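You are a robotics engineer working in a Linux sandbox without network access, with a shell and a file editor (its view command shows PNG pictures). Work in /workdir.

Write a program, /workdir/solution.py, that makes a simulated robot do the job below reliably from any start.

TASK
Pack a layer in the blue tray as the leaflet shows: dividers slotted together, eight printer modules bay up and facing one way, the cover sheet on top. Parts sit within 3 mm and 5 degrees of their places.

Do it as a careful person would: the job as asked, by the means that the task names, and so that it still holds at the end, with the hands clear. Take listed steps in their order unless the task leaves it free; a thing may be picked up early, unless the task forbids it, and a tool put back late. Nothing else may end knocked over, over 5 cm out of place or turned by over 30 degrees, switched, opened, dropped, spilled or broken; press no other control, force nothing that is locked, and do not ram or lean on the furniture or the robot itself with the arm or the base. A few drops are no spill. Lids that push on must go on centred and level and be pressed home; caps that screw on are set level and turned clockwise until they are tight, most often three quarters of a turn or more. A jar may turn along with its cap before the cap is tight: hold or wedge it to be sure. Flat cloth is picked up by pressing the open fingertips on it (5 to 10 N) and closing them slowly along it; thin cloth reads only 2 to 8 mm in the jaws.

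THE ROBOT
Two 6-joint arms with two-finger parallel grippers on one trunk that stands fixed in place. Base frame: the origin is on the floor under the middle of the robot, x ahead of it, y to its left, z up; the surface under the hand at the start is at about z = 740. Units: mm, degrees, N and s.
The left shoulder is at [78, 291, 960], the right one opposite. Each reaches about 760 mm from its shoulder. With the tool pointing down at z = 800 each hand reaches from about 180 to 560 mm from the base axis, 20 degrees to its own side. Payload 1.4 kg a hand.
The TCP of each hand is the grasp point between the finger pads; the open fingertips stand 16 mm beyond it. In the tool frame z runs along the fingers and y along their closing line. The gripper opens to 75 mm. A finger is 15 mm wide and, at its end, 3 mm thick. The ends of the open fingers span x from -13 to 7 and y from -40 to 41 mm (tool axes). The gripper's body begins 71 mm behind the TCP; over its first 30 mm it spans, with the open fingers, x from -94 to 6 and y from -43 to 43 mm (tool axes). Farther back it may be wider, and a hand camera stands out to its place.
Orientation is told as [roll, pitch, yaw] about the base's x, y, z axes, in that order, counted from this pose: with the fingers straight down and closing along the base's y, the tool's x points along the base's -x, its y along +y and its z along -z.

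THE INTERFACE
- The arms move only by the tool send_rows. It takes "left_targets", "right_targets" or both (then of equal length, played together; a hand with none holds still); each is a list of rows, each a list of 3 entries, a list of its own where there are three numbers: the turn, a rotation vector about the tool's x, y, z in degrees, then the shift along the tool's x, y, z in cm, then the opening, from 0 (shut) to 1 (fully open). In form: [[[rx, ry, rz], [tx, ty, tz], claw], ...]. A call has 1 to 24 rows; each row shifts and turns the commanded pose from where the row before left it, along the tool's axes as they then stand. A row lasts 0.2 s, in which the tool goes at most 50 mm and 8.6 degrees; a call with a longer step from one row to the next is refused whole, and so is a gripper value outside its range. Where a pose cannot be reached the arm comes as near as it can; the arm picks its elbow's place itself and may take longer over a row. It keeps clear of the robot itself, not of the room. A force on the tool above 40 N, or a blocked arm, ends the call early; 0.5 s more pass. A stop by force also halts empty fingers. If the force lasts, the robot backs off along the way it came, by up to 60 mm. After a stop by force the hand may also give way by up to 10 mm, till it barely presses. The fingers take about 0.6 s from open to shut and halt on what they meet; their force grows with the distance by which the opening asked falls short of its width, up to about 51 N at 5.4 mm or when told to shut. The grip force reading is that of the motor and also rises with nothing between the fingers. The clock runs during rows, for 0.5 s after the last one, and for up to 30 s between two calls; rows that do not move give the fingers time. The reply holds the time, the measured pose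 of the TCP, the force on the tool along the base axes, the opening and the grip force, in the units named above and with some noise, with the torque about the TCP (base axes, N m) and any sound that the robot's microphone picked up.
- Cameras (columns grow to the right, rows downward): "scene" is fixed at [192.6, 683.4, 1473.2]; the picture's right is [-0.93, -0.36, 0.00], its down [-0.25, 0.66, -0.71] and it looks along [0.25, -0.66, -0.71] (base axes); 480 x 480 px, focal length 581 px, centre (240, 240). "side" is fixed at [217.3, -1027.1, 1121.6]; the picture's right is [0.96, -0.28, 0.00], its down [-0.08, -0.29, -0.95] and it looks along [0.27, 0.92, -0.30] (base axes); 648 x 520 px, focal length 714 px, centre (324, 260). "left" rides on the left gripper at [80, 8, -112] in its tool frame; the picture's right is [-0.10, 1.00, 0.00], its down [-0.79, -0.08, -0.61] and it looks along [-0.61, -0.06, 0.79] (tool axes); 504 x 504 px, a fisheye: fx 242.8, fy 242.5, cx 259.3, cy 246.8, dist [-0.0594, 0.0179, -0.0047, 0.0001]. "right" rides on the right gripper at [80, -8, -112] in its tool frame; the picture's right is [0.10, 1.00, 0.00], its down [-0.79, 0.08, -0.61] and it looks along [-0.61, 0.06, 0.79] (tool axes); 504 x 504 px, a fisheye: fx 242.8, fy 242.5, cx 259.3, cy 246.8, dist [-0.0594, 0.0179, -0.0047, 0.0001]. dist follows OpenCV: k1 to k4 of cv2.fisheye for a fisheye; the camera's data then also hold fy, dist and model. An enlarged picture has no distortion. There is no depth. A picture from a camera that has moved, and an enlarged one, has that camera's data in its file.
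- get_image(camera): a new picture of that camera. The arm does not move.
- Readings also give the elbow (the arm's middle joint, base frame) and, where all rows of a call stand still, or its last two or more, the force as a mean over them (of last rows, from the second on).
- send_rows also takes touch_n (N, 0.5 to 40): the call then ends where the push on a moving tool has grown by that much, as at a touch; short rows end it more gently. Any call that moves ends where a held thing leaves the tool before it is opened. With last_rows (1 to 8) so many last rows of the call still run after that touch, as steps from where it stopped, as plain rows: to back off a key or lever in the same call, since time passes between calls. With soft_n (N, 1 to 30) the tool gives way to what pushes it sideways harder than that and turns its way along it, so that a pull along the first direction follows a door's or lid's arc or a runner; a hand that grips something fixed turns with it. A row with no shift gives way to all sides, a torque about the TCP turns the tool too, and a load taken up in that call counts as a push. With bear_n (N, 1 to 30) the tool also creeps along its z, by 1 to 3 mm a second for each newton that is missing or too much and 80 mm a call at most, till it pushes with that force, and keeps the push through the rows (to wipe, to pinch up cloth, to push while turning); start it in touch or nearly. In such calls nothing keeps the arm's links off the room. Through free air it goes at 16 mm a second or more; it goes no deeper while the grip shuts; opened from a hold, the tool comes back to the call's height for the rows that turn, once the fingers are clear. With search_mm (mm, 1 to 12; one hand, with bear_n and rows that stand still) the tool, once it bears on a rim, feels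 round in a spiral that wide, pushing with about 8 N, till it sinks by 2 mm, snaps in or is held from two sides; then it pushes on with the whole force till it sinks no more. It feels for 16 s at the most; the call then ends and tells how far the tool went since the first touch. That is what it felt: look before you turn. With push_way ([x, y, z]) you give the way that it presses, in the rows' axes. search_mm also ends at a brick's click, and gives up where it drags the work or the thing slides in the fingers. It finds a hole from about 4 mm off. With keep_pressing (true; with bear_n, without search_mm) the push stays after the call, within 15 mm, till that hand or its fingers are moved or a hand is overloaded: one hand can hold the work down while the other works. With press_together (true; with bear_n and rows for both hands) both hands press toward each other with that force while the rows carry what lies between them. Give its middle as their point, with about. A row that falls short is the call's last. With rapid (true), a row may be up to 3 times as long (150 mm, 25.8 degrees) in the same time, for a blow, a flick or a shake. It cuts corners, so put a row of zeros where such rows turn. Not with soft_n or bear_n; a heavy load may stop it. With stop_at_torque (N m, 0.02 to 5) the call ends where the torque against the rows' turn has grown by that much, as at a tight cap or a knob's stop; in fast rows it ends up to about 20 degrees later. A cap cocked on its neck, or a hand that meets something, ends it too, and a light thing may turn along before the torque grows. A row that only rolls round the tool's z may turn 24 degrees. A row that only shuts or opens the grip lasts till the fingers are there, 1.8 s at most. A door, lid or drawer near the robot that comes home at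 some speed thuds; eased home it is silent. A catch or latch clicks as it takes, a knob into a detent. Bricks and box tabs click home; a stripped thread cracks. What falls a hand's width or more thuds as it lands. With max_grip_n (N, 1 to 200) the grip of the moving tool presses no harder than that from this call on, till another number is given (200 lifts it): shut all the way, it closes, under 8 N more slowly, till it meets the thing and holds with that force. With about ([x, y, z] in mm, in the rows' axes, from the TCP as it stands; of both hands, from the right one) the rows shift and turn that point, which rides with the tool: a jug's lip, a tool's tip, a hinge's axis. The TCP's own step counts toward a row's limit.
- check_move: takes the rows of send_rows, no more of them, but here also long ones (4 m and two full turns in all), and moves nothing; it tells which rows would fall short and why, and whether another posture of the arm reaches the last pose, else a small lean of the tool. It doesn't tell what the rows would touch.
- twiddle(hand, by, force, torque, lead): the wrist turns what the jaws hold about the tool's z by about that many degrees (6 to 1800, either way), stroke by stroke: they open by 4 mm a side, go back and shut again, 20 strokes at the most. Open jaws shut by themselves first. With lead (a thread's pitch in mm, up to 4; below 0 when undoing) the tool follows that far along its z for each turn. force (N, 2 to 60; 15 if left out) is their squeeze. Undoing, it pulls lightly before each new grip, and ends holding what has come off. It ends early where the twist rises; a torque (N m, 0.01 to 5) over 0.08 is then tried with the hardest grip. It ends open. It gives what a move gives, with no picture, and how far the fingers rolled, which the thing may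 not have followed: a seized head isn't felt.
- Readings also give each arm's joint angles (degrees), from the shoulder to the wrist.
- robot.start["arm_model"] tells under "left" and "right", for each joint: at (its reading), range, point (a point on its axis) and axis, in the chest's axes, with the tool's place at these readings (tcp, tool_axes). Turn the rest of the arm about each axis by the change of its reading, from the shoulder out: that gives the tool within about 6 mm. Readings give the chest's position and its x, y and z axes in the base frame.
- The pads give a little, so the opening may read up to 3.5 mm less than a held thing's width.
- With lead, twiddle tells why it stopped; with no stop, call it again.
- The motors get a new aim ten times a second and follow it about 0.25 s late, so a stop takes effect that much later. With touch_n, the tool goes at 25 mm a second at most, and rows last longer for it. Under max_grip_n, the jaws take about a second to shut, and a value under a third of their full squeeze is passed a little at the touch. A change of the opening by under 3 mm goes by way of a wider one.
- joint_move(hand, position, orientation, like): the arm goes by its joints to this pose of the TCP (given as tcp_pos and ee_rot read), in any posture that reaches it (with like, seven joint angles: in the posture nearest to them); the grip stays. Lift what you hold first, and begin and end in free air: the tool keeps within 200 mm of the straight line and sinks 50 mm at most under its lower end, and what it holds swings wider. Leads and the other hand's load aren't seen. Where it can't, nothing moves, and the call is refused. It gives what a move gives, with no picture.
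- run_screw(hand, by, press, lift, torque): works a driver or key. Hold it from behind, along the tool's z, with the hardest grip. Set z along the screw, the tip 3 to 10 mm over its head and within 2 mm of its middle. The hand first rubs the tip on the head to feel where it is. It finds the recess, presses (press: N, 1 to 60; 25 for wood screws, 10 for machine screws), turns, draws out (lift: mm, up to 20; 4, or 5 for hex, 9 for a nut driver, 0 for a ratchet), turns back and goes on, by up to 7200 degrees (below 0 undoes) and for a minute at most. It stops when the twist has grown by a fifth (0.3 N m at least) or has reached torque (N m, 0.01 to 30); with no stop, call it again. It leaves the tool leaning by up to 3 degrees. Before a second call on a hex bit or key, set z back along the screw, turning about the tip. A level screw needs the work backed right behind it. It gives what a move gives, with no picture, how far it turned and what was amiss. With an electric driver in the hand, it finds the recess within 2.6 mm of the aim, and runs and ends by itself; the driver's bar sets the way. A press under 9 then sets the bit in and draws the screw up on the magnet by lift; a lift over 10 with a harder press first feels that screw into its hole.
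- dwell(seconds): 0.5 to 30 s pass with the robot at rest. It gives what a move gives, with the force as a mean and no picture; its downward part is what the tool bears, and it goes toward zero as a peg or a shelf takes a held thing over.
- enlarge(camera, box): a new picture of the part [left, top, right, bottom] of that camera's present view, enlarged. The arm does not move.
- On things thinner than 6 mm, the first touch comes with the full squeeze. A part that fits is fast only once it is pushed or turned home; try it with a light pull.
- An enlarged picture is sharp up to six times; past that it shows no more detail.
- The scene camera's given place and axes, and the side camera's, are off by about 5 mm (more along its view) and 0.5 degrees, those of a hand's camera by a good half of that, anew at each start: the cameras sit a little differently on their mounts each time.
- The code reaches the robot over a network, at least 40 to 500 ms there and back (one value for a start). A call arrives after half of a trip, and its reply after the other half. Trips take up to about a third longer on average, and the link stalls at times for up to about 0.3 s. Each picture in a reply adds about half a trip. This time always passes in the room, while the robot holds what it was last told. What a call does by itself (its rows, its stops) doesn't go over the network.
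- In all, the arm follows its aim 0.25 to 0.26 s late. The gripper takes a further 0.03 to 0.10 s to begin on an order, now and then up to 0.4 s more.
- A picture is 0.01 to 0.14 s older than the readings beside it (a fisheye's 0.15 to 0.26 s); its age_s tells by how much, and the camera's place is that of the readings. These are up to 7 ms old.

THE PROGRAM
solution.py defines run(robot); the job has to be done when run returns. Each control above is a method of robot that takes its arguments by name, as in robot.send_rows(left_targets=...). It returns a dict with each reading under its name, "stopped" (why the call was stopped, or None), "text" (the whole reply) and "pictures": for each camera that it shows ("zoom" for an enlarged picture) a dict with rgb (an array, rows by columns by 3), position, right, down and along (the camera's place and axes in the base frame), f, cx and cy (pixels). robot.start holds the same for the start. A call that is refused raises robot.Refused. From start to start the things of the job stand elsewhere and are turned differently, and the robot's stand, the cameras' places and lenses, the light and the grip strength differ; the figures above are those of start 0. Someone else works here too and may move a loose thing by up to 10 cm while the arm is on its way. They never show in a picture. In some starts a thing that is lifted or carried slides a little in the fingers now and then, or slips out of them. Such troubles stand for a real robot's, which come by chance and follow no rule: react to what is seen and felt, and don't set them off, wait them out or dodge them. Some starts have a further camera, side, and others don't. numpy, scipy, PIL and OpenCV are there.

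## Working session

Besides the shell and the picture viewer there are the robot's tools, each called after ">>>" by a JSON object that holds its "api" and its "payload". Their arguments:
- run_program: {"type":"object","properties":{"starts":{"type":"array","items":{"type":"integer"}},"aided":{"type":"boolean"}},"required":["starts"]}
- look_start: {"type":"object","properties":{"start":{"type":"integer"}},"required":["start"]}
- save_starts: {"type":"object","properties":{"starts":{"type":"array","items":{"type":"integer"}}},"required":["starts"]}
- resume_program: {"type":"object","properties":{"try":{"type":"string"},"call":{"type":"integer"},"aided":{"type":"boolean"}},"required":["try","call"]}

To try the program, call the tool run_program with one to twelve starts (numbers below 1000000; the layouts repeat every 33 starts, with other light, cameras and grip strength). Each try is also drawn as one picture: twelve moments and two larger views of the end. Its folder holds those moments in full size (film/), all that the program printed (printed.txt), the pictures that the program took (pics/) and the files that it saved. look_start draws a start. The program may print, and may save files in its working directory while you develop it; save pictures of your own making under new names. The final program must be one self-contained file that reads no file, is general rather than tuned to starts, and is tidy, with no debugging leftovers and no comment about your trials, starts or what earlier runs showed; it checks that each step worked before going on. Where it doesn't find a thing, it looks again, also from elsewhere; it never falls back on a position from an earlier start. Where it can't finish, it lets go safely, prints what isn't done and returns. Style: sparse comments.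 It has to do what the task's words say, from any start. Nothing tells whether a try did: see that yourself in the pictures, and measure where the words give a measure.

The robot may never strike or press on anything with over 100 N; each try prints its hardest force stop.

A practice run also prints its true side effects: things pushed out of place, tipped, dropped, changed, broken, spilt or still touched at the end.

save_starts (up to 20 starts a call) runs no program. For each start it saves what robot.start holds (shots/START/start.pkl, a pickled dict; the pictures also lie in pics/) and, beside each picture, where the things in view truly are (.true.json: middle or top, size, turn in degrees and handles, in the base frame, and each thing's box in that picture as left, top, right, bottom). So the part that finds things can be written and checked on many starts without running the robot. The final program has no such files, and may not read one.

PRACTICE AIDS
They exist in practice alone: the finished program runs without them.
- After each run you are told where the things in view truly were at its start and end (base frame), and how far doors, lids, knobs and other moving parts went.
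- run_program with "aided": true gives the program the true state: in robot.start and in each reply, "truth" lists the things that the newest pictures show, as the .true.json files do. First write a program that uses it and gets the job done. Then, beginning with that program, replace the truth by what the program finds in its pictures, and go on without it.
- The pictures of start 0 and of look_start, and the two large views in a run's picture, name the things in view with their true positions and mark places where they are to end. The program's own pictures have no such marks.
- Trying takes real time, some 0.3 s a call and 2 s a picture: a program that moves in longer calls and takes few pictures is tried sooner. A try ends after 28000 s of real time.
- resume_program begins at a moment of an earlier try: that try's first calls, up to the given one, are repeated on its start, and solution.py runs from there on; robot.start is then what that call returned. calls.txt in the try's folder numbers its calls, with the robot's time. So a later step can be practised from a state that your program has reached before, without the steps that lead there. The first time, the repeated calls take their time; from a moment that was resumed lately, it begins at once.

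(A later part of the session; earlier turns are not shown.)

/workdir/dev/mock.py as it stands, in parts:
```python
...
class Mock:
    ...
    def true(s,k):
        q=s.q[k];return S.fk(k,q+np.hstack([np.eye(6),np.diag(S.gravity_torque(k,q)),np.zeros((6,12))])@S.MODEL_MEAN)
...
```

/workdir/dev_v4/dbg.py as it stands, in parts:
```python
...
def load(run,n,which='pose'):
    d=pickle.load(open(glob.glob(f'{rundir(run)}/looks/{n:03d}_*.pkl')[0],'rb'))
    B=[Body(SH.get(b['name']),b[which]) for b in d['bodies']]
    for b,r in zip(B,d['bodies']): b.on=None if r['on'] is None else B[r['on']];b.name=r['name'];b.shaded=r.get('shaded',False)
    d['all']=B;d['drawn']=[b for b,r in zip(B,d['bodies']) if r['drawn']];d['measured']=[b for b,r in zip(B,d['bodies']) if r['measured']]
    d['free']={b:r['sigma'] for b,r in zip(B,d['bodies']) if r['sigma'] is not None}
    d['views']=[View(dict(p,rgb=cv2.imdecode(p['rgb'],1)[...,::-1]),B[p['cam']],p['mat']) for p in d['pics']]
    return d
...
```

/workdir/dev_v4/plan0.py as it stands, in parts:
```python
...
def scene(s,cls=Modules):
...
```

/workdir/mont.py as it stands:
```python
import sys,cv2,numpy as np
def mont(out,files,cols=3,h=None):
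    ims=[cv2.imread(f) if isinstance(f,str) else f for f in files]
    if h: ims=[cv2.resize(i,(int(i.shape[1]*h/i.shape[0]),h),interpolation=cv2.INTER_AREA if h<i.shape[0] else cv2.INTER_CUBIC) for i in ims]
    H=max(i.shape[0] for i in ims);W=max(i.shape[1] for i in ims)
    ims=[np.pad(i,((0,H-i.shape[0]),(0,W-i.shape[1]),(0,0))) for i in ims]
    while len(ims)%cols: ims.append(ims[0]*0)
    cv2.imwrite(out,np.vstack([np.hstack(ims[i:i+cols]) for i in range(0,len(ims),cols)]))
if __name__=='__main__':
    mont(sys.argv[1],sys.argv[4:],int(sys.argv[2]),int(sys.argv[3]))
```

```bash
cd /workdir && cat dev/job.py dev/log.py dev/lk.py lg
```

```text
from modules import *  # dev

COVER_SEAT, COVER_TOP = frame([0, 0, 37]), TABLE + 38
COVER_IN_HAND = (1.0, 1.0, 1.5, 2, 2, 1)


def cover_grips():
    """Pinches of the bridge between the holes, or else of the strip between a hole and a long edge."""
    spots = [(0, 0, 90, 24, 0)] + [(x, y, 0, 64, 12) for x in (-24, 24) for y in (-44, 44)]
    grips = []
    for (x, y, yaw, width, cost), flip, tilt in itertools.product(spots, (0, 180), range(0, 36, 5)):
        tool = frame([x, y, 0], rz(yaw + flip)) @ pinch([0.11 * tilt - 2, 0, -2.8 - 0.075 * tilt], 0, tilt)
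        grips.append(Grip(tool, tool, width, cost + 0.3 * abs(tilt - 20)))
    return grips


class Job(Modules):
    """The whole job: each step is tried again, after a new look, when it runs into trouble."""

    def __init__(self, robot):
        super().__init__(robot)
        self.cover = None

    def find_cover(self):
        self.things = [b for b in self.things if b is not self.cover]
        self.cover = Body(COVER, frame([*(self.tray.pose[:2, 3] - [60, 305]), COVER_TOP - 1.5]))
        self.look_for(self.right, self.cover, COVER_TOP, "cover")
        self.things.append(self.cover)
        note("cover", versus(self.cover, "cover sheet"))  # dev

    def cover_seat(self, held):
        """The half turn of the cover on the tray that the arm does best, and its comfort there."""
        seats = [COVER_SEAT @ frame(R=rz(a)) for a in (0, 180)]
        ends = [self.tray.pose @ seat @ held for seat in seats]
        rooms = [comfort(self.right, T, self.right.above(T)) for T in ends]
        return seats[int(np.argmax(rooms))], max(rooms)

    def plan_cover(self):
        arm, best = self.right, (np.inf, None)
        for grip in cover_grips():
            T = self.cover.world @ grip.taken
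            room = min(comfort(arm, T, arm.above(T)), self.cover_seat(grip.held)[1])
            cost = grip.cost + 2 * max(12 - room, 0)
            if room > 3.5 and cost < best[0]:
                best = cost, grip
        if best[1] is None:
            raise Trouble("the cover is out of reach")
        return best[1]

    def pick_cover(self):
        arm, cover = self.right, self.cover
        cover.put_on(None)
        for attempt in range(4):
            grip, before = self.plan_cover(), cover.pose
            arm.jaws(grip.thickness + 21)
            arm.travel(arm.above(cover.pose @ grip.taken, 55))
            if not self.relocate(arm, cover, cover.pose[2, 3] + 1.5):
                self.look_for(arm, cover, cover.pose[2, 3] + 1.5, "cover")
            elif np.linalg.norm(untwist(inv(before) @ cover.pose)) < 12:
                break
        else:
            raise Trouble("the cover does not stay in view")
        arm.line(lifted(cover.pose @ grip.taken, 14))
        self.study([arm.picture()], {cover: flat(2, 0.7), arm.hand: HAND_SIGMA}, NEAR, "holes")
        T = cover.pose @ grip.taken
        arm.trim(lifted(T, 12), gauge(TIPS, (2, 2, 3, 1.5, 2, 1.5)), 3)
        arm.line(T, step=5, free=False)
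        arm.trim(T, gauge(TIPS, (2, 2.5, 0.9, 1.2, 2, 1.5)), 3, free=False)
        arm.jaws(0)
        note("   gripped", arm.width, untwist(inv(T) @ arm.pose), cover.shares, versus(cover, "cover sheet"))  # dev
        if abs(arm.width - grip.thickness) > 7:
            raise Trouble("the cover was missed")
        arm.grasp(cover, inv(arm.pose) @ cover.pose)
        arm.line(lifted(arm.pose, 15), step=5, free=False)
        if not self.choose([arm.picture()], cover, [cover.pose], {cover: (3, 3, 2, 3, 3, 3)}, NEAR, 0.55, tag="held"):
            arm.put_back()
            raise Trouble("the cover does not sit in the fingers as it should")

    def watch_cover(self, seat, sigma=COVER_IN_HAND):
        """The cover's twist from its seat, as both cameras show it; a low cover hides the tray, which then counts as known."""
        tray = self.tray
        tray.shaded = self.cover.world[2, 3] < COVER_TOP + 25
        free = {tray: flat(0.2, 0.06)} if tray.shaded else {tray: flat(3, 1), self.left.hand: WATCHER_SIGMA}
        self.study(self.both_views(self.cover), {**free, self.right.hand: HAND_SIGMA, self.cover: sigma}, NEAR, "cover")
        note("   cover", untwist(inv(tray.pose @ seat) @ self.cover.world), self.cover.shares, tray.shares, in_tray("cover sheet"))  # dev
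        seen, tray.shaded = self.cover.score > 0.4 and (tray.shaded or tray.score > 0.4), False
        if not seen:
            raise Trouble("the cover or the tray was lost from sight")
        return untwist(inv(tray.pose @ seat) @ self.cover.world)

    def put_cover(self):
        arm, cover = self.right, self.cover
        seat = self.cover_seat(inv(cover.pose))[0]

        def goal(height):
            return self.tray.pose @ seat @ frame([0, 0, height]) @ inv(cover.pose)
        if abs(wrap(yaw_of(cover.world) - yaw_of(self.tray.pose @ seat))) > 30:
            arm.line(lifted(arm.pose, 35), free=False)
            middle = between(cover.world, self.tray.pose @ seat @ frame([0, 0, 50]), 0.5)
            middle[0, 3] = np.clip(middle[0, 3], 370, self.tray.pose[0, 3] - 20)
            arm.travel(middle @ inv(cover.pose))
        arm.travel(goal(45))
        self.post_watcher(self.tray.pose @ seat, 138)
        self.watch_cover(seat)
        arm.line(goal(9), step=8)
        self.watch_cover(seat)
        for attempt in range(3):
            arm.trim(goal(6), gauge(cover.pose, (0.7, 0.7, 2, 1, 0.6, 0.4)), 4)
            arm.line(goal(-1), step=3, free=False)
            miss = self.watch_cover(seat)
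            if np.linalg.norm(miss[:2]) < 1.1 + 0.3 * attempt and abs(miss[5]) < 1:
                break
            if attempt < 2:
                arm.line(goal(7), step=4, free=False)
        arm.release(arm.width + 14, self.tray)
        arm.line(lifted(arm.pose, 15), step=5, free=False)
        arm.line(arm.above(arm.pose, 30), free=False)
        return seat

    def place_cover(self):
        if self.right.held is None:
            self.left.park(False)
            self.pick_cover()
        miss = self.watch_cover(self.put_cover(), (3, 3, 1, 1, 1, 2))
        if np.linalg.norm(miss[:2]) > 2.2 or abs(miss[2]) > 3 or np.linalg.norm(miss[3:]) > 2:
            raise Trouble("the cover does not sit in its place")

    def check_cells(self):
        """Looks at every packed module once more, and puts right those that were disturbed."""
        arm = self.right
        for x in (82, -82):
            self.vantage(arm, apply(self.tray.pose, [x, 0, 20]), 230, 70)
            self.find_tray(arm)
            for index in [i for i in self.packed if CELLS[i][0, 3] * x > 0]:
                self.inspect(arm, index)
        for index in range(len(CELLS)):
            self.fill_cell(index)

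    def recover(self):
        """Frees the arms after a trouble, and looks for what has left the fingers."""
        for arm in self.arms:
            if not arm.synced:
                arm.sync()
            lost = arm.held if arm.width < 0.7 else None
            if lost:
                arm.release(20)
                self.things.remove(lost)
            elif arm.held is None and arm.claw == 0:
                arm.jaws(arm.width + 12)
            arm.rise()
            if lost and lost.shape is MODULE:
                self.survey([lost.pose[:2, 3]])

    def persist(self, step, *args):
        for attempt in range(5):
            try:
                if attempt:
                    self.recover()
                return step(*args)
            except (Trouble, self.robot.Refused) as trouble:
                reason = str(trouble)
                note("TROUBLE", step.__name__, args, reason)  # dev
                dev_trouble(reason)  # dev
        raise Trouble(reason)

    def withdraw(self):
        """Puts back whatever is held where it was taken, and brings the arms clear."""
        for arm in self.arms:
            if arm.held:
                arm.put_back()
            arm.rise()
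        for arm in self.arms:
            arm.park(False)


def run(robot):
    robot = Spy(robot)  # dev
    job = Job(robot)  # final
    job, first = dev_begin(robot)  # dev
    steps = [("finding the tray", job.calibrate_arms), ("finding the modules", job.survey, (), 3),
             ("finding the cover", job.find_cover), ("finding the dividers", job.find_rack), ("reaching the tray", job.draw_tray)]
    steps += [(f"divider {i + 1}", job.place_divider, i) for i in range(len(SEATS))]
    steps += [(f"module {i + 1}", job.fill_cell, i) for i in range(len(CELLS))]
    steps += [("checking the modules", job.check_cells), ("the cover", job.place_cover)]
    for i, (name, *step) in enumerate(steps):
        if i < first or dev_skip(job, i): continue  # dev
        note("STEP", name); save_state(job, i)  # dev
        try:
            job.persist(*step)
        except Trouble as trouble:
            print(f"Not done ({trouble}):", ", ".join(name for name, *_ in steps[i:]))
            break
        except Exception: dev_crash(); break  # dev
    for index in job.packed:
        if not job.sits_well(index):
            print(f"Not done: module {index + 1} sits off its place.")
    _DEV["cap"] = 1e9  # dev
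    try:
        job.persist(job.withdraw)
    except Trouble as trouble:
        print(f"The arms could not be brought clear ({trouble}).")
    dev_end()  # dev
import pickle, os, time as _time
import numpy as np, cv2
np.set_printoptions(precision=2, suppress=True, linewidth=200)
_DEV = dict(n=0, robot=None, calls=0, clock=0, t0=_time.time(), truth=None, cap=1750, troubles=[])
def note(*a):
    with open('log.txt', 'a') as f:
        print('[%d %.0f]' % (_DEV['calls'], _DEV['clock']), *[round(x, 2) if isinstance(x, float) else x for x in a], file=f)
class Spy:
    def __init__(s, r): s._r = r; _DEV['start'] = r.start; s.start = r.start; s.Refused = r.Refused; _DEV['truth'] = r.start.get('truth')
    def __getattr__(s, k):
        f = getattr(s._r, k)
        def call(**a):
            if _DEV['clock'] > _DEV['cap'] or _time.time() - _DEV['t0'] > _DEV['cap'] * 2.1: raise RuntimeError('dev cap')
            _DEV['calls'] += 1
            r = f(**a); _DEV['clock'] = r.get('clock', _DEV['clock'])
            if r.get('truth'): _DEV['truth'] = r['truth']
            if 'sound' in r.get('text', '').lower() or 'thud' in r.get('text', '') : note('SOUND', [l for l in r['text'].splitlines() if 'sound' in l.lower() or 'thud' in l])
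            return r
        return call
def keep(tag, views, bodies, before, free, measured, radii, **state):
    os.makedirs('looks', exist_ok=True); _DEV['n'] += 1
    allb = []
    for b in list(bodies) + [v.camera for v in views] + list(free):
        for c in b.lineage():
            if c not in allb: allb.append(c)
    pics = [dict(v.pic, cam=allb.index(v.camera), mat=v.mat, rgb=cv2.imencode('.jpg', np.asarray(v.pic['rgb'])[..., ::-1], [1, 98, cv2.IMWRITE_JPEG_SAMPLING_FACTOR, cv2.IMWRITE_JPEG_SAMPLING_FACTOR_444])[1]) for v in views]
    B = [dict(name=NAMES.get(id(b.shape)), pose=b.pose, before=before.get(b, b.pose), on=allb.index(b.on) if b.on else None, sigma=free.get(b), measured=b in measured, shaded=b.shaded, drawn=b in bodies) for b in allb]
    pickle.dump(dict(tag=tag, pics=pics, bodies=B, radii=radii, truth=_DEV['truth'], call=_DEV['calls'], **state), open('looks/%03d_%s.pkl' % (_DEV['n'], tag), 'wb'))
    return _DEV['n']
def trace(*a):
    with open('moves.pkl', 'ab') as f: pickle.dump(a, f)
def truths(name): return [t for t in _DEV['truth'] or [] if name in t['name']]
def _T(t): return frame(t['centre'], rz(t['yaw']))
def versus(b, name):
    ts = truths(name)
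    if not ts: return ''
    W = b.world; t = min(ts, key=lambda t: np.linalg.norm(W[:3, 3] - t['centre']))
    return 'vs truth %s yaw %.1f tilt %s' % (W[:3, 3] - t['centre'], (yaw_of(W) - t['yaw'] + 90) % 180 - 90, t['tilt'])
def in_tray(name):
    tr = truths('layer tray')
    if not tr: return ''
    T = frame(np.subtract(tr[0]['centre'], [0, 0, 11]), rz(tr[0]['yaw'] % 180 - 180))
    return ' '.join('%s/%d/%d' % (apply(inv(T), t['centre']).round(0), wrap(t['yaw'] - yaw_of(T)), t['tilt']) for t in truths(name) if np.all(np.abs(apply(inv(T), t['centre'])[:2]) < (175, 80)))
def dev_trouble(r): _DEV['troubles'].append(r)
def dev_end():
    tr = truths('layer tray'); txt = ''
    if tr:
        T = frame(np.subtract(tr[0]['centre'], [0, 0, 11]), rz(tr[0]['yaw'] % 180 - 180))
        for name, places in (('divider', SEATS), ('printer', CELLS), ('cover sheet', [COVER_SEAT])):
            e = [min(np.linalg.norm(apply(inv(T), t['centre']) - P[:3, 3]) for P in places) for t in truths(name)]
            txt += ' %s %s' % (name[0].upper(), np.array([x for x in e if x < 40]).round(1))
    print('t %d wall %d troubles %d' % (_DEV['clock'], _time.time() - _DEV['t0'], len(_DEV['troubles'])), txt)
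_STATE = None
def save_state(job, i):
    table = []; ids = {}
    def enc(o):
        if isinstance(o, Shape): return ('@shape', NAMES[id(o)])
        if o is job.robot: return ('@robot',)
        if isinstance(o, View): return ('@view', o.mat)
        if isinstance(o, (Body, Arm, Scene)):
            if id(o) not in ids:
                ids[id(o)] = k = len(table); table.append(None)
                table[k] = (type(o).__name__, {a: enc(v) for a, v in vars(o).items() if a != 'reply'})
            return ('@obj', ids[id(o)])
        if isinstance(o, (list, tuple)): return [enc(v) for v in o]
        if isinstance(o, dict): return {k: enc(v) for k, v in o.items()}
        return o
    enc(job); os.makedirs('states', exist_ok=True)
    import zlib
    lens = {a.side: {k: v for k, v in a.lens.pic.items() if k != 'rgb'} for a in job.arms}
    open('states/%02d_call%d.z' % (i, _DEV['calls']), 'wb').write(zlib.compress(pickle.dumps((i, table, lens))))
def load_state(robot):
    import zlib, base64
    i, table, lens = pickle.loads(zlib.decompress(base64.b64decode(_STATE)))
    objs = [object.__new__(globals()[n]) for n, _ in table]
    shapes = {v: next(o for o in list(globals().values()) + list(FINGERS.values()) if id(o) == k) for k, v in NAMES.items()}
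    def dec(o):
        if isinstance(o, tuple): return shapes[o[1]] if o[0] == '@shape' else robot if o[0] == '@robot' else o[1] if o[0] == '@view' else objs[o[1]]
        if isinstance(o, list): return [dec(v) for v in o]
        if isinstance(o, dict): return {k: dec(v) for k, v in o.items()}
        return o
    for o, (_, d) in zip(objs, table): vars(o).update({k: dec(v) for k, v in d.items()})
    for a in objs[0].arms: a.lens = View(dict(lens[a.side], rgb=np.zeros((504, 504, 3))), a.camera, a.lens)
    return objs[0], i
def dev_begin(robot):
    if _STATE: return load_state(robot)
    return Job(robot), 0
def dev_crash():
    import traceback; note(traceback.format_exc()); print('CRASH', traceback.format_exc()[-300:])
def dev_skip(job, i): return False
"""python dev/lk.py run call... : looks made at these calls"""
import sys;sys.path.insert(0,'/workdir/dev')
from dbg import *
import re
def at(run,call,k=-1):
    L=[int(m.group(1)) for l in open(rundir(run)+'/log.txt') for m in [re.match(r'\[%d \d+\] look (\d+)'%call,l)] if m];return L[k]
if __name__=='__main__':
    o={k:eval(v) for k,v in(x.split('=') for x in sys.argv[1:] if '=' in x)};ims=[]
    for a in sys.argv[1:]:
        if '=' in a: continue
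        run,*calls=a.split(':')
        for c in calls:
            c=c.split('.');n=at(run,int(c[0]),int(c[1]) if len(c)>1 else 0);d=load(run,n)
            for i,v in enumerate(d['views']):
                if o.get('view',i)!=i and len(d['views'])>1: continue
                im=draw(v,[] if o.get('bare') else d['drawn'],2,o.get('crop'),only=d['measured']);cv2.putText(im,'%s %s %d %s'%(run,c[0],n,d['tag']),(8,34),0,1.1,(0,255,255),2);ims.append(im)
    mont('m.png',ims,o.get('cols',3),o.get('h',640))
#!/bin/bash
# lg run start from-pattern [n]
grep -v '^      [A-Z]' runs/0$1_start$2/log.txt | grep -v '] look ' | grep -v nudge | sed -n "/$3/,\$p" | sed 's/  */ /g; s/\[ /[/g; s/ \]/]/g' | cut -c1-${W:-170} | head -${4:-60}
```

```bash
cd /workdir && python dev/lk.py 20_138:337 20_154:448 20_156:431 20_159:743 20_163:378 view=0 cols=3 h=660; cat dev/dbg.py
```

```text
import sys;sys.path.insert(0,'/workdir/dev');sys.path.insert(0,'/workdir')
import pickle,time,glob,json
from vis import *
from mont import mont
np.set_printoptions(precision=2,suppress=True,linewidth=170)
import shapes as _sh
SH={v:next(o for o in list(vars(_sh).values())+list(_sh.FINGERS.values()) if id(o)==k) for k,v in _sh.NAMES.items()}
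def draw(view,bodies,scale=2,crop=None,gamma=0.8,only=None):
    im=cv2.resize((255*(view.rgb[...,::-1]/255)**gamma).astype(np.uint8),None,fx=scale,fy=scale,interpolation=cv2.INTER_CUBIC)
    placed=[(b.shape,inv(view.camera.world)@b.world) for b in bodies]
    for b,(s,T) in zip(bodies,placed):
        if only is not None and b not in only: continue
        p,uv,n,k,reach=outline(view,b,placed,2000)
        if not len(p): continue
        sh,ok,w=match_edges(view,uv,n,k,np.maximum(1.2*view.f[0]/reach,2))
        good=ok&(np.abs(sh)<np.maximum(1,.6*view.f[0]/reach))
        for u,g in zip(uv,good):
            cv2.circle(im,tuple(((u+.5)*scale*16-8).round().astype(int)),16,(0,255,0) if g else (0,0,255),-1,cv2.LINE_AA,4)
    if crop is not None:
        c=[int(max(0,x)*scale) for x in crop];im=im[c[1]:c[3],c[0]:c[2]]
    return im
def rundir(run):
    if '_' in run and 'start' not in run: run='%03d_start%s'%(int(run.split('_')[0]),run.split('_')[1])
    return '/workdir/runs/'+run
def load(run,n,which='pose'):
    d=pickle.load(open(glob.glob(f'{rundir(run)}/looks/{n:03d}_*.pkl')[0],'rb'))
    B=[Body(SH.get(b['name']),b[which]) for b in d['bodies']]
    for b,r in zip(B,d['bodies']): b.on=None if r['on'] is None else B[r['on']];b.name=r['name'];b.shaded=r.get('shaded',False)
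    d['all']=B;d['drawn']=[b for b,r in zip(B,d['bodies']) if r['drawn']];d['measured']=[b for b,r in zip(B,d['bodies']) if r['measured']]
    d['free']={b:r['sigma'] for b,r in zip(B,d['bodies']) if r['sigma'] is not None}
    d['views']=[View(dict(p,rgb=cv2.imdecode(p['rgb'],1)[...,::-1]),B[p['cam']],p['mat']) for p in d['pics']]
    return d
def refit(d,radii=None): fit(d['views'],d['drawn'],d['measured'],d['free'],radii or d['radii'])
def show(run,ns,cols=3,h=504,out='m.png',scale=2,crop=None,bare=False,which='pose',again=False,view=None,every=False):
    ims=[]
    for n in ns:
        d=load(run,n,'before' if again else which)
        if again: refit(d);print(n,[(b.name,b.shares) for b in d['measured']])
        for i,v in enumerate(d['views']):
            if view is not None and i!=view: continue
            im=draw(v,[] if bare else d['drawn'],scale,crop,only=None if every else d['measured'])
            cv2.putText(im,'%d %s'%(n,d['tag']),(8,34),0,1.1,(0,255,255),2);ims.append(im)
    mont(out,ims,cols,h)
if __name__=='__main__':
    a=[x for x in sys.argv[2:] if x.isdigit()];o=dict(x.split('=') for x in sys.argv[2:] if '=' in x)
    show(sys.argv[1],[int(x) for x in a],**{k:eval(v) for k,v in o.items()})
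```

View /workdir/m.png

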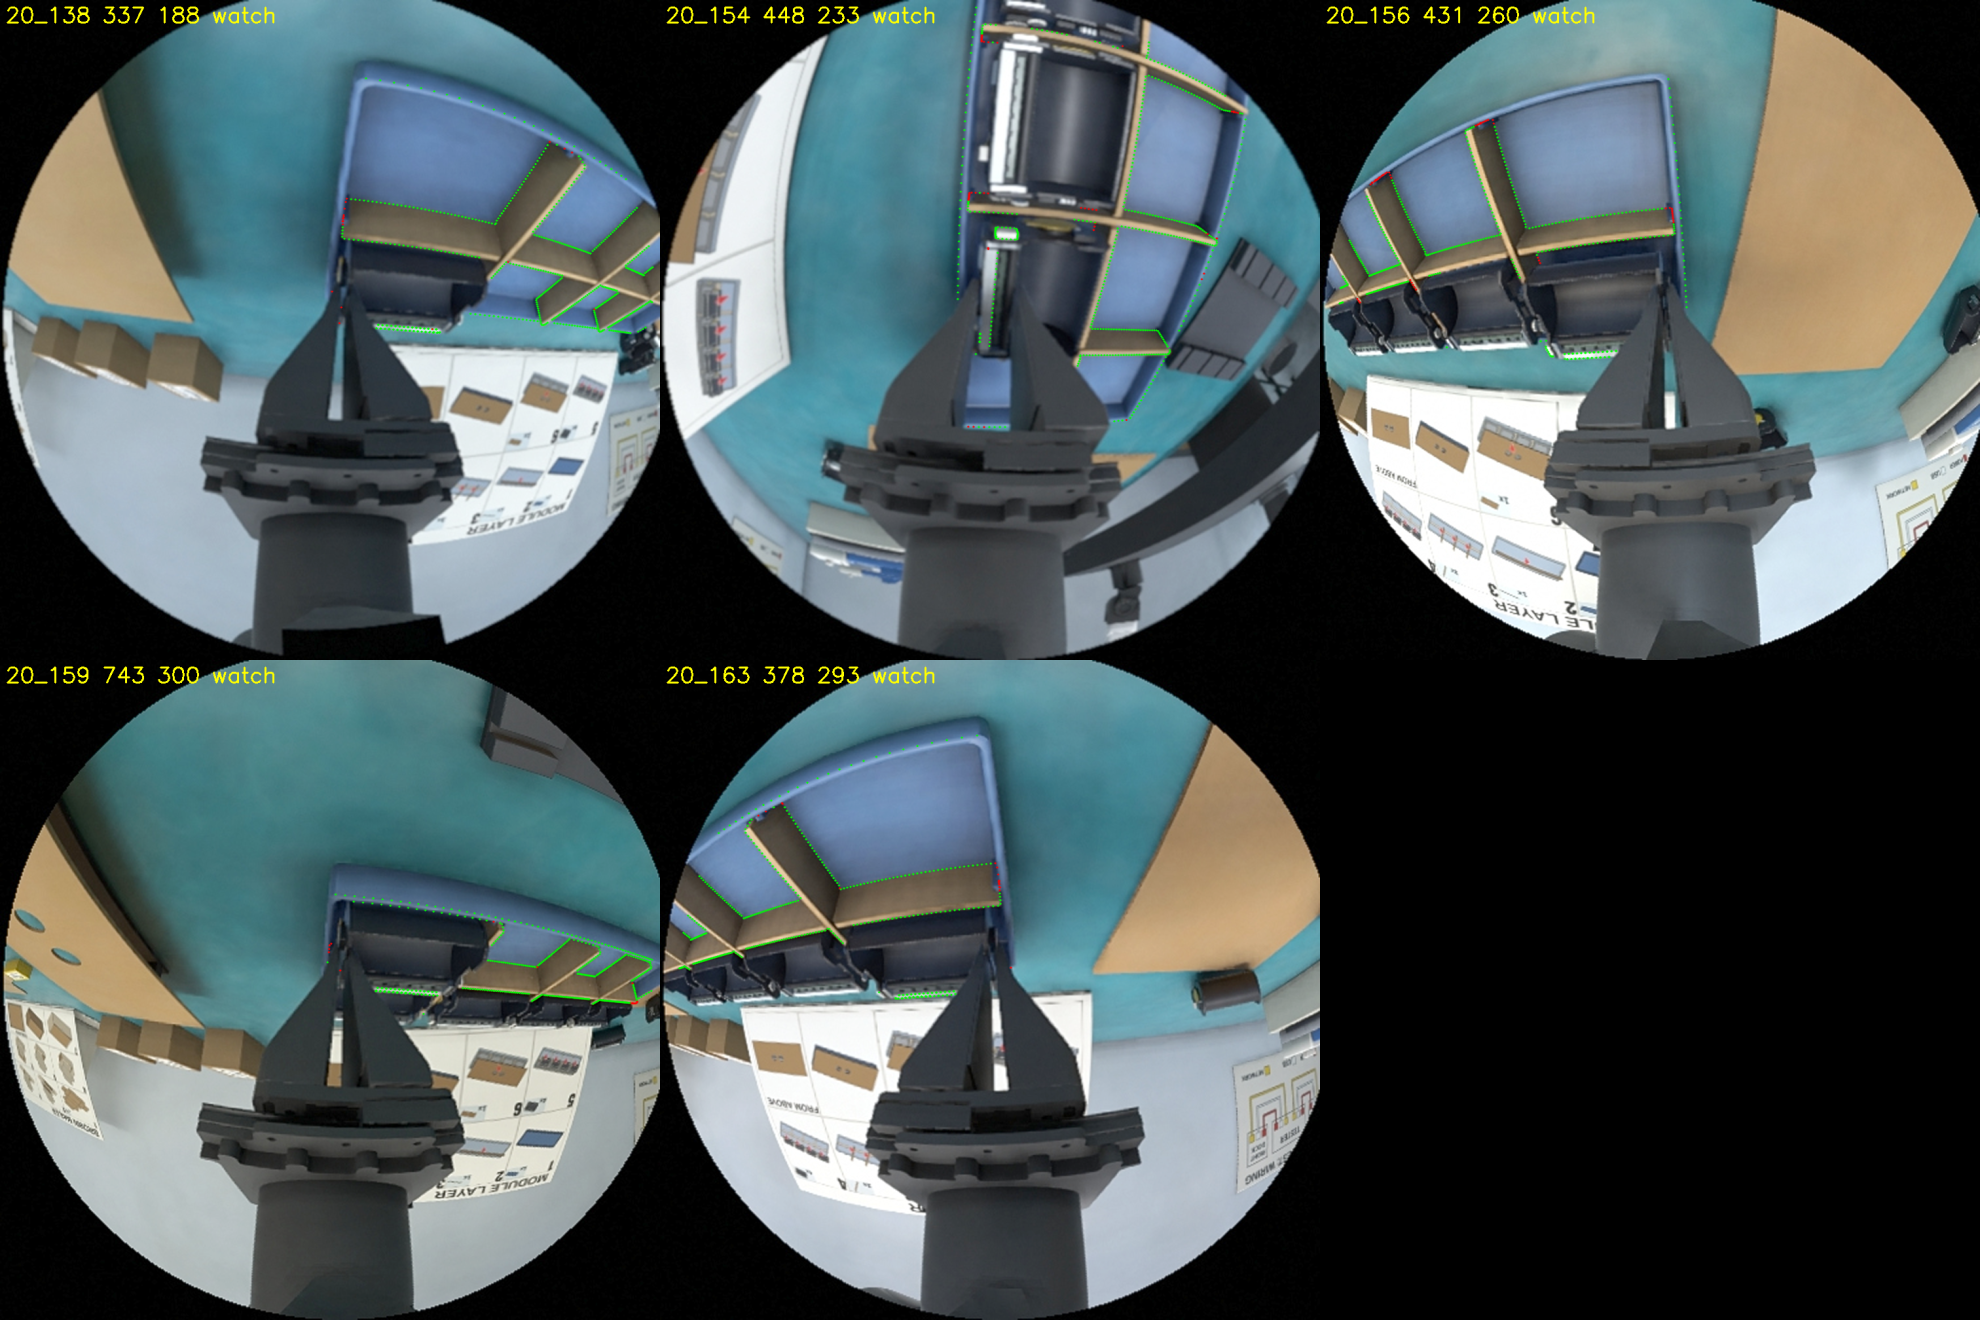

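```bash
cd /workdir && W=200 ./lg 20 145 'STEP module 2' 60; echo; grep -h "not where" -B6 runs/020_start{138,154,163}/log.txt | cut -c1-200
```

```text
[268 374] STEP module 2
[268 374] MOVE 1 left cell 13.78 [486.77 275.93 755.29] -163.77 grip 3.5 9.4 [520.72 -169.1 760.]
[271 381] at module [0.24 -1.32 -2.09 -0.35 0.18 0.4] [0.72 0.76 0.88] vs truth [8.18 3.14 -5.79] yaw -0.4 tilt 0
[279 395] gripped 0.0 [-8.32 2.28 -11.64 -0.49 1.38 -0.92]
[279 395] TROUBLE fill_cell (1,) a module was missed
[281 398] MOVE 1 left cell 13.78 [486.18 277.14 753.21] -163.38 grip 3.5 9.4 [520.72 -169.1 760.]
[284 400] at module [0.47 1.54 -0.56 -0.01 0. -0.18] [0.74 0.82 0.91] vs truth [8.17 1.54 -6.37] yaw -0.6 tilt 0
[290 412] gripped 0.0 [-10.1 2. -11.51 -0.52 1.17 -0.85]
[290 412] TROUBLE fill_cell (1,) a module was missed
[292 415] MOVE 1 left cell 13.78 [486.17 275.54 752.63] -163.56 grip 3.5 9.4 [520.72 -169.1 760.]
[295 417] at module [0.13 0.75 0.19 0.04 -0.05 -0.14] [0.71 0.81 0.91] vs truth [8.26 0.78 -6.19] yaw -0.7 tilt 0
[304 433] gripped 0.0 [-8.47 2.99 -11.18 -0.81 1.55 -0.5]
[304 433] TROUBLE fill_cell (1,) a module was missed
[306 435] MOVE 1 left cell 13.78 [486.26 274.78 752.81] -163.7 grip 3.5 9.4 [520.72 -169.1 760.]
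[310 439] at module [-0.34 0.34 0.53 0.02 0.28 0.28] [0.71 0.84 0.92] vs truth [8.67 0.55 -5.66] yaw -0.4 tilt 0
[319 455] gripped 0.0 [-4.21 1.14 -11.22 -0.72 2.47 -0.57]
[319 455] TROUBLE fill_cell (1,) a module was missed
[321 457] MOVE 1 left cell 13.78 [486.67 274.55 753.34] -163.42 grip 3.5 9.4 [520.72 -169.1 760.]
[325 461] at module [0.03 -0.06 -0.16 0. -0.11 -0.31] [0.71 0.81 0.91] vs truth [8.63 0.61 -5.82] yaw -0.7 tilt 0
[331 472] gripped 0.0 [-8.96 1.83 -10.51 -0.59 1.56 -0.53]
[331 472] TROUBLE fill_cell (1,) a module was missed

      TRAY [0.23 0.93 0.96]/114 moved [35.05  0.12  0.    0.   -0.    3.02] sd [1.5  1.79 0.   0.   0.   0.32] 
      PALM [0. 0. 0.]/0 moved [ 0.19  0.79  0.62 -0.16  0.03  0.09] sd [1.36 1.48 0.83 0.17 0.12 0.27]
[292 391] vantage right 300 62 -177.77
[294 396] look 147 find 
      TRAY [0.95 0.92 0.9 ]/180 moved [ 0.89 -0.28  0.    0.   -0.   -0.15] sd [1.55 1.56 0.   0.   0.   0.31] 
      PALM [0. 0. 0.]/0 moved [ 0.02  0.02  0.82 -0.14  0.63  0.  ] sd [1.48 1.48 0.32 0.13 0.2  0.3 ]
[294 396] TROUBLE fill_cell (0,) a module was not where it had been
--
      MODULE [0.09 0.3  0.28]/159 moved [ 1.73  0.98  0.59 -4.47  2.26  0.73] sd [1.32 2.96 1.27 0.77 0.71 1.9 ]
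[587 784] look 339 module 
      MODULE [0.11 0.46 0.45]/144 moved [ 0.98  1.89  0.61 -0.27  0.56  1.65] sd [2.13 2.94 2.95 0.48 1.71 1.52]
[587 784] look 340 module 
      MODULE [0.04 0.43 0.36]/133 moved [ 2.37  1.32 -0.24 -0.56  0.57  0.8 ] sd [2.56 2.46 3.93 5.71 4.68 1.59]
[587 784] candidate [256.  539.5] False 0.0 0.0 vs truth [ 29.  244.5   0. ] yaw 54.0 tilt 0
[587 784] TROUBLE fill_cell (5,) a module was not where it had been
--
      MODULE [0.09 0.51 0.51]/169 moved [-6.01  2.71 -1.33 -2.09 -2.16 -1.04] sd [1.24 2.68 1.56 0.88 0.59 1.11]
[294 402] look 247 module 
      MODULE [0.16 0.49 0.5 ]/147 moved [ 4.31  1.08 -1.79  2.04  2.04 -1.02] sd [1.18 1.96 2.08 0.38 0.84 0.66]
[294 402] look 248 module 
      MODULE [0.19 0.44 0.3 ]/140 moved [ 3.96 -0.07 -0.89 -4.27 -3.28  2.29] sd [1.44 0.76 2.86 2.35 1.15 0.28]
[294 402] candidate [281.5 497.5] False 0.0 0.0 vs truth [ 65.5 264.5   0. ] yaw 14.0 tilt 0
[294 402] TROUBLE fill_cell (1,) a module was not where it had been
```

```bash
cd /workdir && sed -n '/STEP module 2/,$p' runs/020_start145/log.txt | head -32 | cut -c1-230; python dev/lk.py 20_145:271:284 cols=2 h=700; ls runs/020_start145 runs/020_start145/pics | head -30
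```

```text
[268 374] STEP module 2
[268 374] MOVE 1 left cell 13.78 [486.77 275.93 755.29] -163.77 grip 3.5 9.4 [ 520.72 -169.1   760.  ]
[271 381] look 103 module 
      MODULE [0.72 0.74 0.87]/162 moved [ 0.29 -1.23 -2.13 -0.31  0.18  0.46] sd [0.23 0.43 0.19 0.27 0.16 0.35]
[271 381] look 104 module 
      MODULE [0.72 0.76 0.88]/163 moved [ 1.63  4.79 -3.81 -0.54  0.52  0.44] sd [0.22 0.41 0.18 0.26 0.16 0.35]
[271 381] look 105 module 
      MODULE [0.26 0.28 0.54]/84 moved [ 1.96 -6.43  0.84  4.3   0.17  0.24] sd [0.41 0.92 0.16 0.56 0.25 0.67]
[271 381] look 106 module 
      MODULE [0.72 0.76 0.88]/163 moved [ 1.88 11.07 -3.79 -0.56  0.52  1.63] sd [0.22 0.41 0.18 0.26 0.16 0.35]
[271 381] look 107 module 
      MODULE [0.27 0.33 0.54]/83 moved [ 1.95  0.06  3.83  4.26 -0.28 -0.07] sd [0.36 1.01 0.15 0.64 0.24 0.61]
[271 381] look 108 module 
      MODULE [0.39 0.68 0.69]/160 moved [ 0.55 -0.72 -2.09 -1.28  0.55 -2.43] sd [0.19 1.99 0.62 0.31 0.23 0.48]
[271 381] look 109 module 
      MODULE [0.4  0.79 0.77]/146 moved [ 4.32  4.87 -0.15 -0.39  2.5  -3.2 ] sd [0.69 1.61 1.25 0.55 1.03 1.18]
[271 381] look 110 module 
      MODULE [0.58 0.73 0.86]/162 moved [-2.36  2.86 -1.1   0.73  0.16  0.62] sd [0.35 0.62 0.27 0.32 0.17 0.38]
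[271 381] look 111 module 
      MODULE [0.56 0.65 0.83]/166 moved [-0.13 -4.65  2.25 -2.38 -0.76 -2.01] sd [0.29 0.62 0.26 0.38 0.24 0.66]
[271 381]    at module [ 0.24 -1.32 -2.09 -0.35  0.18  0.4 ] [0.72 0.76 0.88] vs truth [ 8.18  3.14 -5.79] yaw -0.4 tilt 0
[273 386]       nudge [ 0.    0.38  0.   -0.3  -1.07 -0.41] did [ 0.06  0.02 -0.   -0.01 -0.15 -0.03] miss [-0.59 -0.1   1.03 -0.05 -0.44  0.24] -> [-0.51 -0.09  1.04 -0.05 -0.37  0.29]
[274 387]       nudge [-0.21  0.29  0.   -0.32 -0.57 -0.33] did [-0.08  0.05 -0.09  0.13  0.04 -0.08] miss [-0.51 -0.09  1.04 -0.05 -0.37  0.29] -> [-0.46 -0.04  0.95 -0.09 -0.39  0.27]
[279 395]    gripped 0.0 [ -8.32   2.28 -11.64  -0.49   1.38  -0.92]
[279 395] TROUBLE fill_cell (1,) a module was missed
[281 398] MOVE 1 left cell 13.78 [486.18 277.14 753.21] -163.38 grip 3.5 9.4 [ 520.72 -169.1   760.  ]
[284 400] look 112 module 
      MODULE [0.73 0.82 0.91]/161 moved [ 0.55  1.68 -0.62  0.05  0.01 -0.09] sd [0.21 0.4  0.18 0.27 0.16 0.36]
[284 400] look 113 module 
      MODULE [0.74 0.82 0.91]/162 moved [ 3.58 14.73 -4.36 -0.57  0.53 -0.19] sd [0.2  0.38 0.17 0.26 0.16 0.34]
[284 400] look 114 module 
      MODULE [0.21 0.27 0.55]/84 moved [3.89 1.41 4.82 4.74 0.33 1.04] sd [0.65 1.19 0.19 0.69 0.27 1.19]
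runs/020_start145:
calls.txt
film
film.png
log.txt
looks
moves.pkl
pics
printed.txt
solution.py
states

runs/020_start145/pics:
000_left.json
000_left.png
000_right.json
000_right.png
000_scene.json
000_scene.png
000_side.json
000_side.png
006_right.json
006_right.png
007_zoom.json
007_zoom.png
009_right.json
009_right.png
012_right.json
012_right.png
014_right.json
```

View /workdir/m.png

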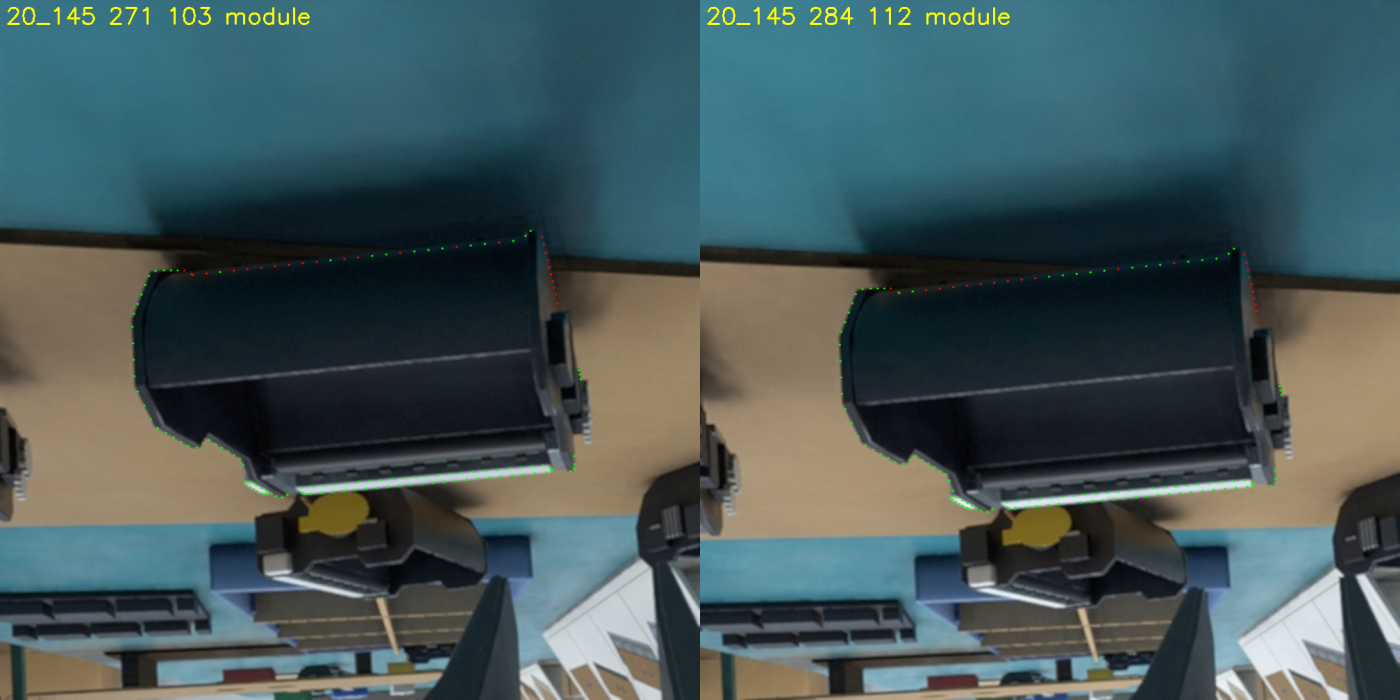

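```bash
cd /workdir && ls runs/020_start145/film; sed -n '268,282p' runs/020_start145/calls.txt | cut -c1-200; python - <<'E'
import json,glob
t=json.load(open(glob.glob('shots/13/pics/*scene.true.json')[0]))
for x in (t if isinstance(t,list) else t['things']): print(x['name'],x.get('centre'),x.get('size'),x.get('yaw'))
E
python - <<'E'
import sys;sys.path.insert(0,'/workdir')
import cv2,glob
from mont import mont
f=sorted(glob.glob('/workdir/runs/020_start145/film/*'));print(f)
mont('/workdir/m.png',[cv2.imread(x) for x in f[9:13]],2,640)
E
```

```text
00_0s.png
01_28s.png
02_57s.png
03_80s.png
04_105s.png
05_134s.png
06_171s.png
07_219s.png
08_276s.png
09_324s.png
10_404s.png
11_481s.png
268 374.6 s enlarge
269 376.7 s send_rows
270 380.7 s send_rows
271 380.8 s enlarge
272 384.4 s send_rows
273 385.9 s send_rows
274 387.3 s send_rows
275 389.1 s send_rows
276 390.7 s send_rows
277 392.3 s send_rows
278 394.0 s send_rows
279 395.0 s send_rows
280 396.4 s send_rows
281 398.1 s send_rows
282 399.3 s send_rows
blue layer tray [477.0, -126.0, 751.0] [331.0, 143.0, 22.0] 92.0
long divider [355.0, -141.0, 756.0] [324.0, 3.0, 22.0] -96.0
short divider [325.0, -138.0, 756.0] [136.0, 3.0, 22.0] -96.0
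short divider [295.0, -135.0, 756.0] [136.0, 3.0, 22.0] -96.0
short divider [265.0, -132.0, 756.0] [136.0, 3.0, 22.0] -96.0
finished printer module [225.0, 261.0, 758.0] [71.0, 60.0, 32.0] 98.0
finished printer module [356.0, 147.0, 759.0] [71.0, 60.0, 32.0] 42.0
finished printer module [367.0, 253.0, 759.0] [71.0, 60.0, 32.0] 170.0
finished printer module [473.0, 122.0, 759.0] [71.0, 60.0, 32.0] 117.0
finished printer module [479.0, 274.0, 759.0] [71.0, 60.0, 32.0] -163.0
finished printer module [758.0, 164.0, 756.0] [71.0, 60.0, 32.0] 175.0
finished printer module [356.0, 350.0, 756.0] [71.0, 60.0, 32.0] -179.0
finished printer module [610.0, 144.0, 758.0] [71.0, 60.0, 32.0] -29.0
cover sheet [349.0, -452.0, 776.0] [340.0, 152.0, 3.0] -4.0
divider rack [310.0, -136.0, 746.0] [120.0, 112.0, 13.0] -96.0
feed card [410.0, 185.0, 741.0] [200.0, 350.0, 3.0] -90.0
['/workdir/runs/020_start145/film/00_0s.png', '/workdir/runs/020_start145/film/01_28s.png', '/workdir/runs/020_start145/film/02_57s.png', '/workdir/runs/020_start145/film/03_80s.png', '/workdir/runs/020_start145/film/04_105s.png', '/workdir/runs/020_start145/film/05_134s.png', '/workdir/runs/020_start145/film/06_171s.png', '/workdir/runs/020_start145/film/07_219s.png', '/workdir/runs/020_start145/film/08_276s.png', '/workdir/runs/020_start145/film/09_324s.png', '/workdir/runs/020_start145/film/10_404s.png', '/workdir/runs/020_start145/film/11_481s.png']
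```

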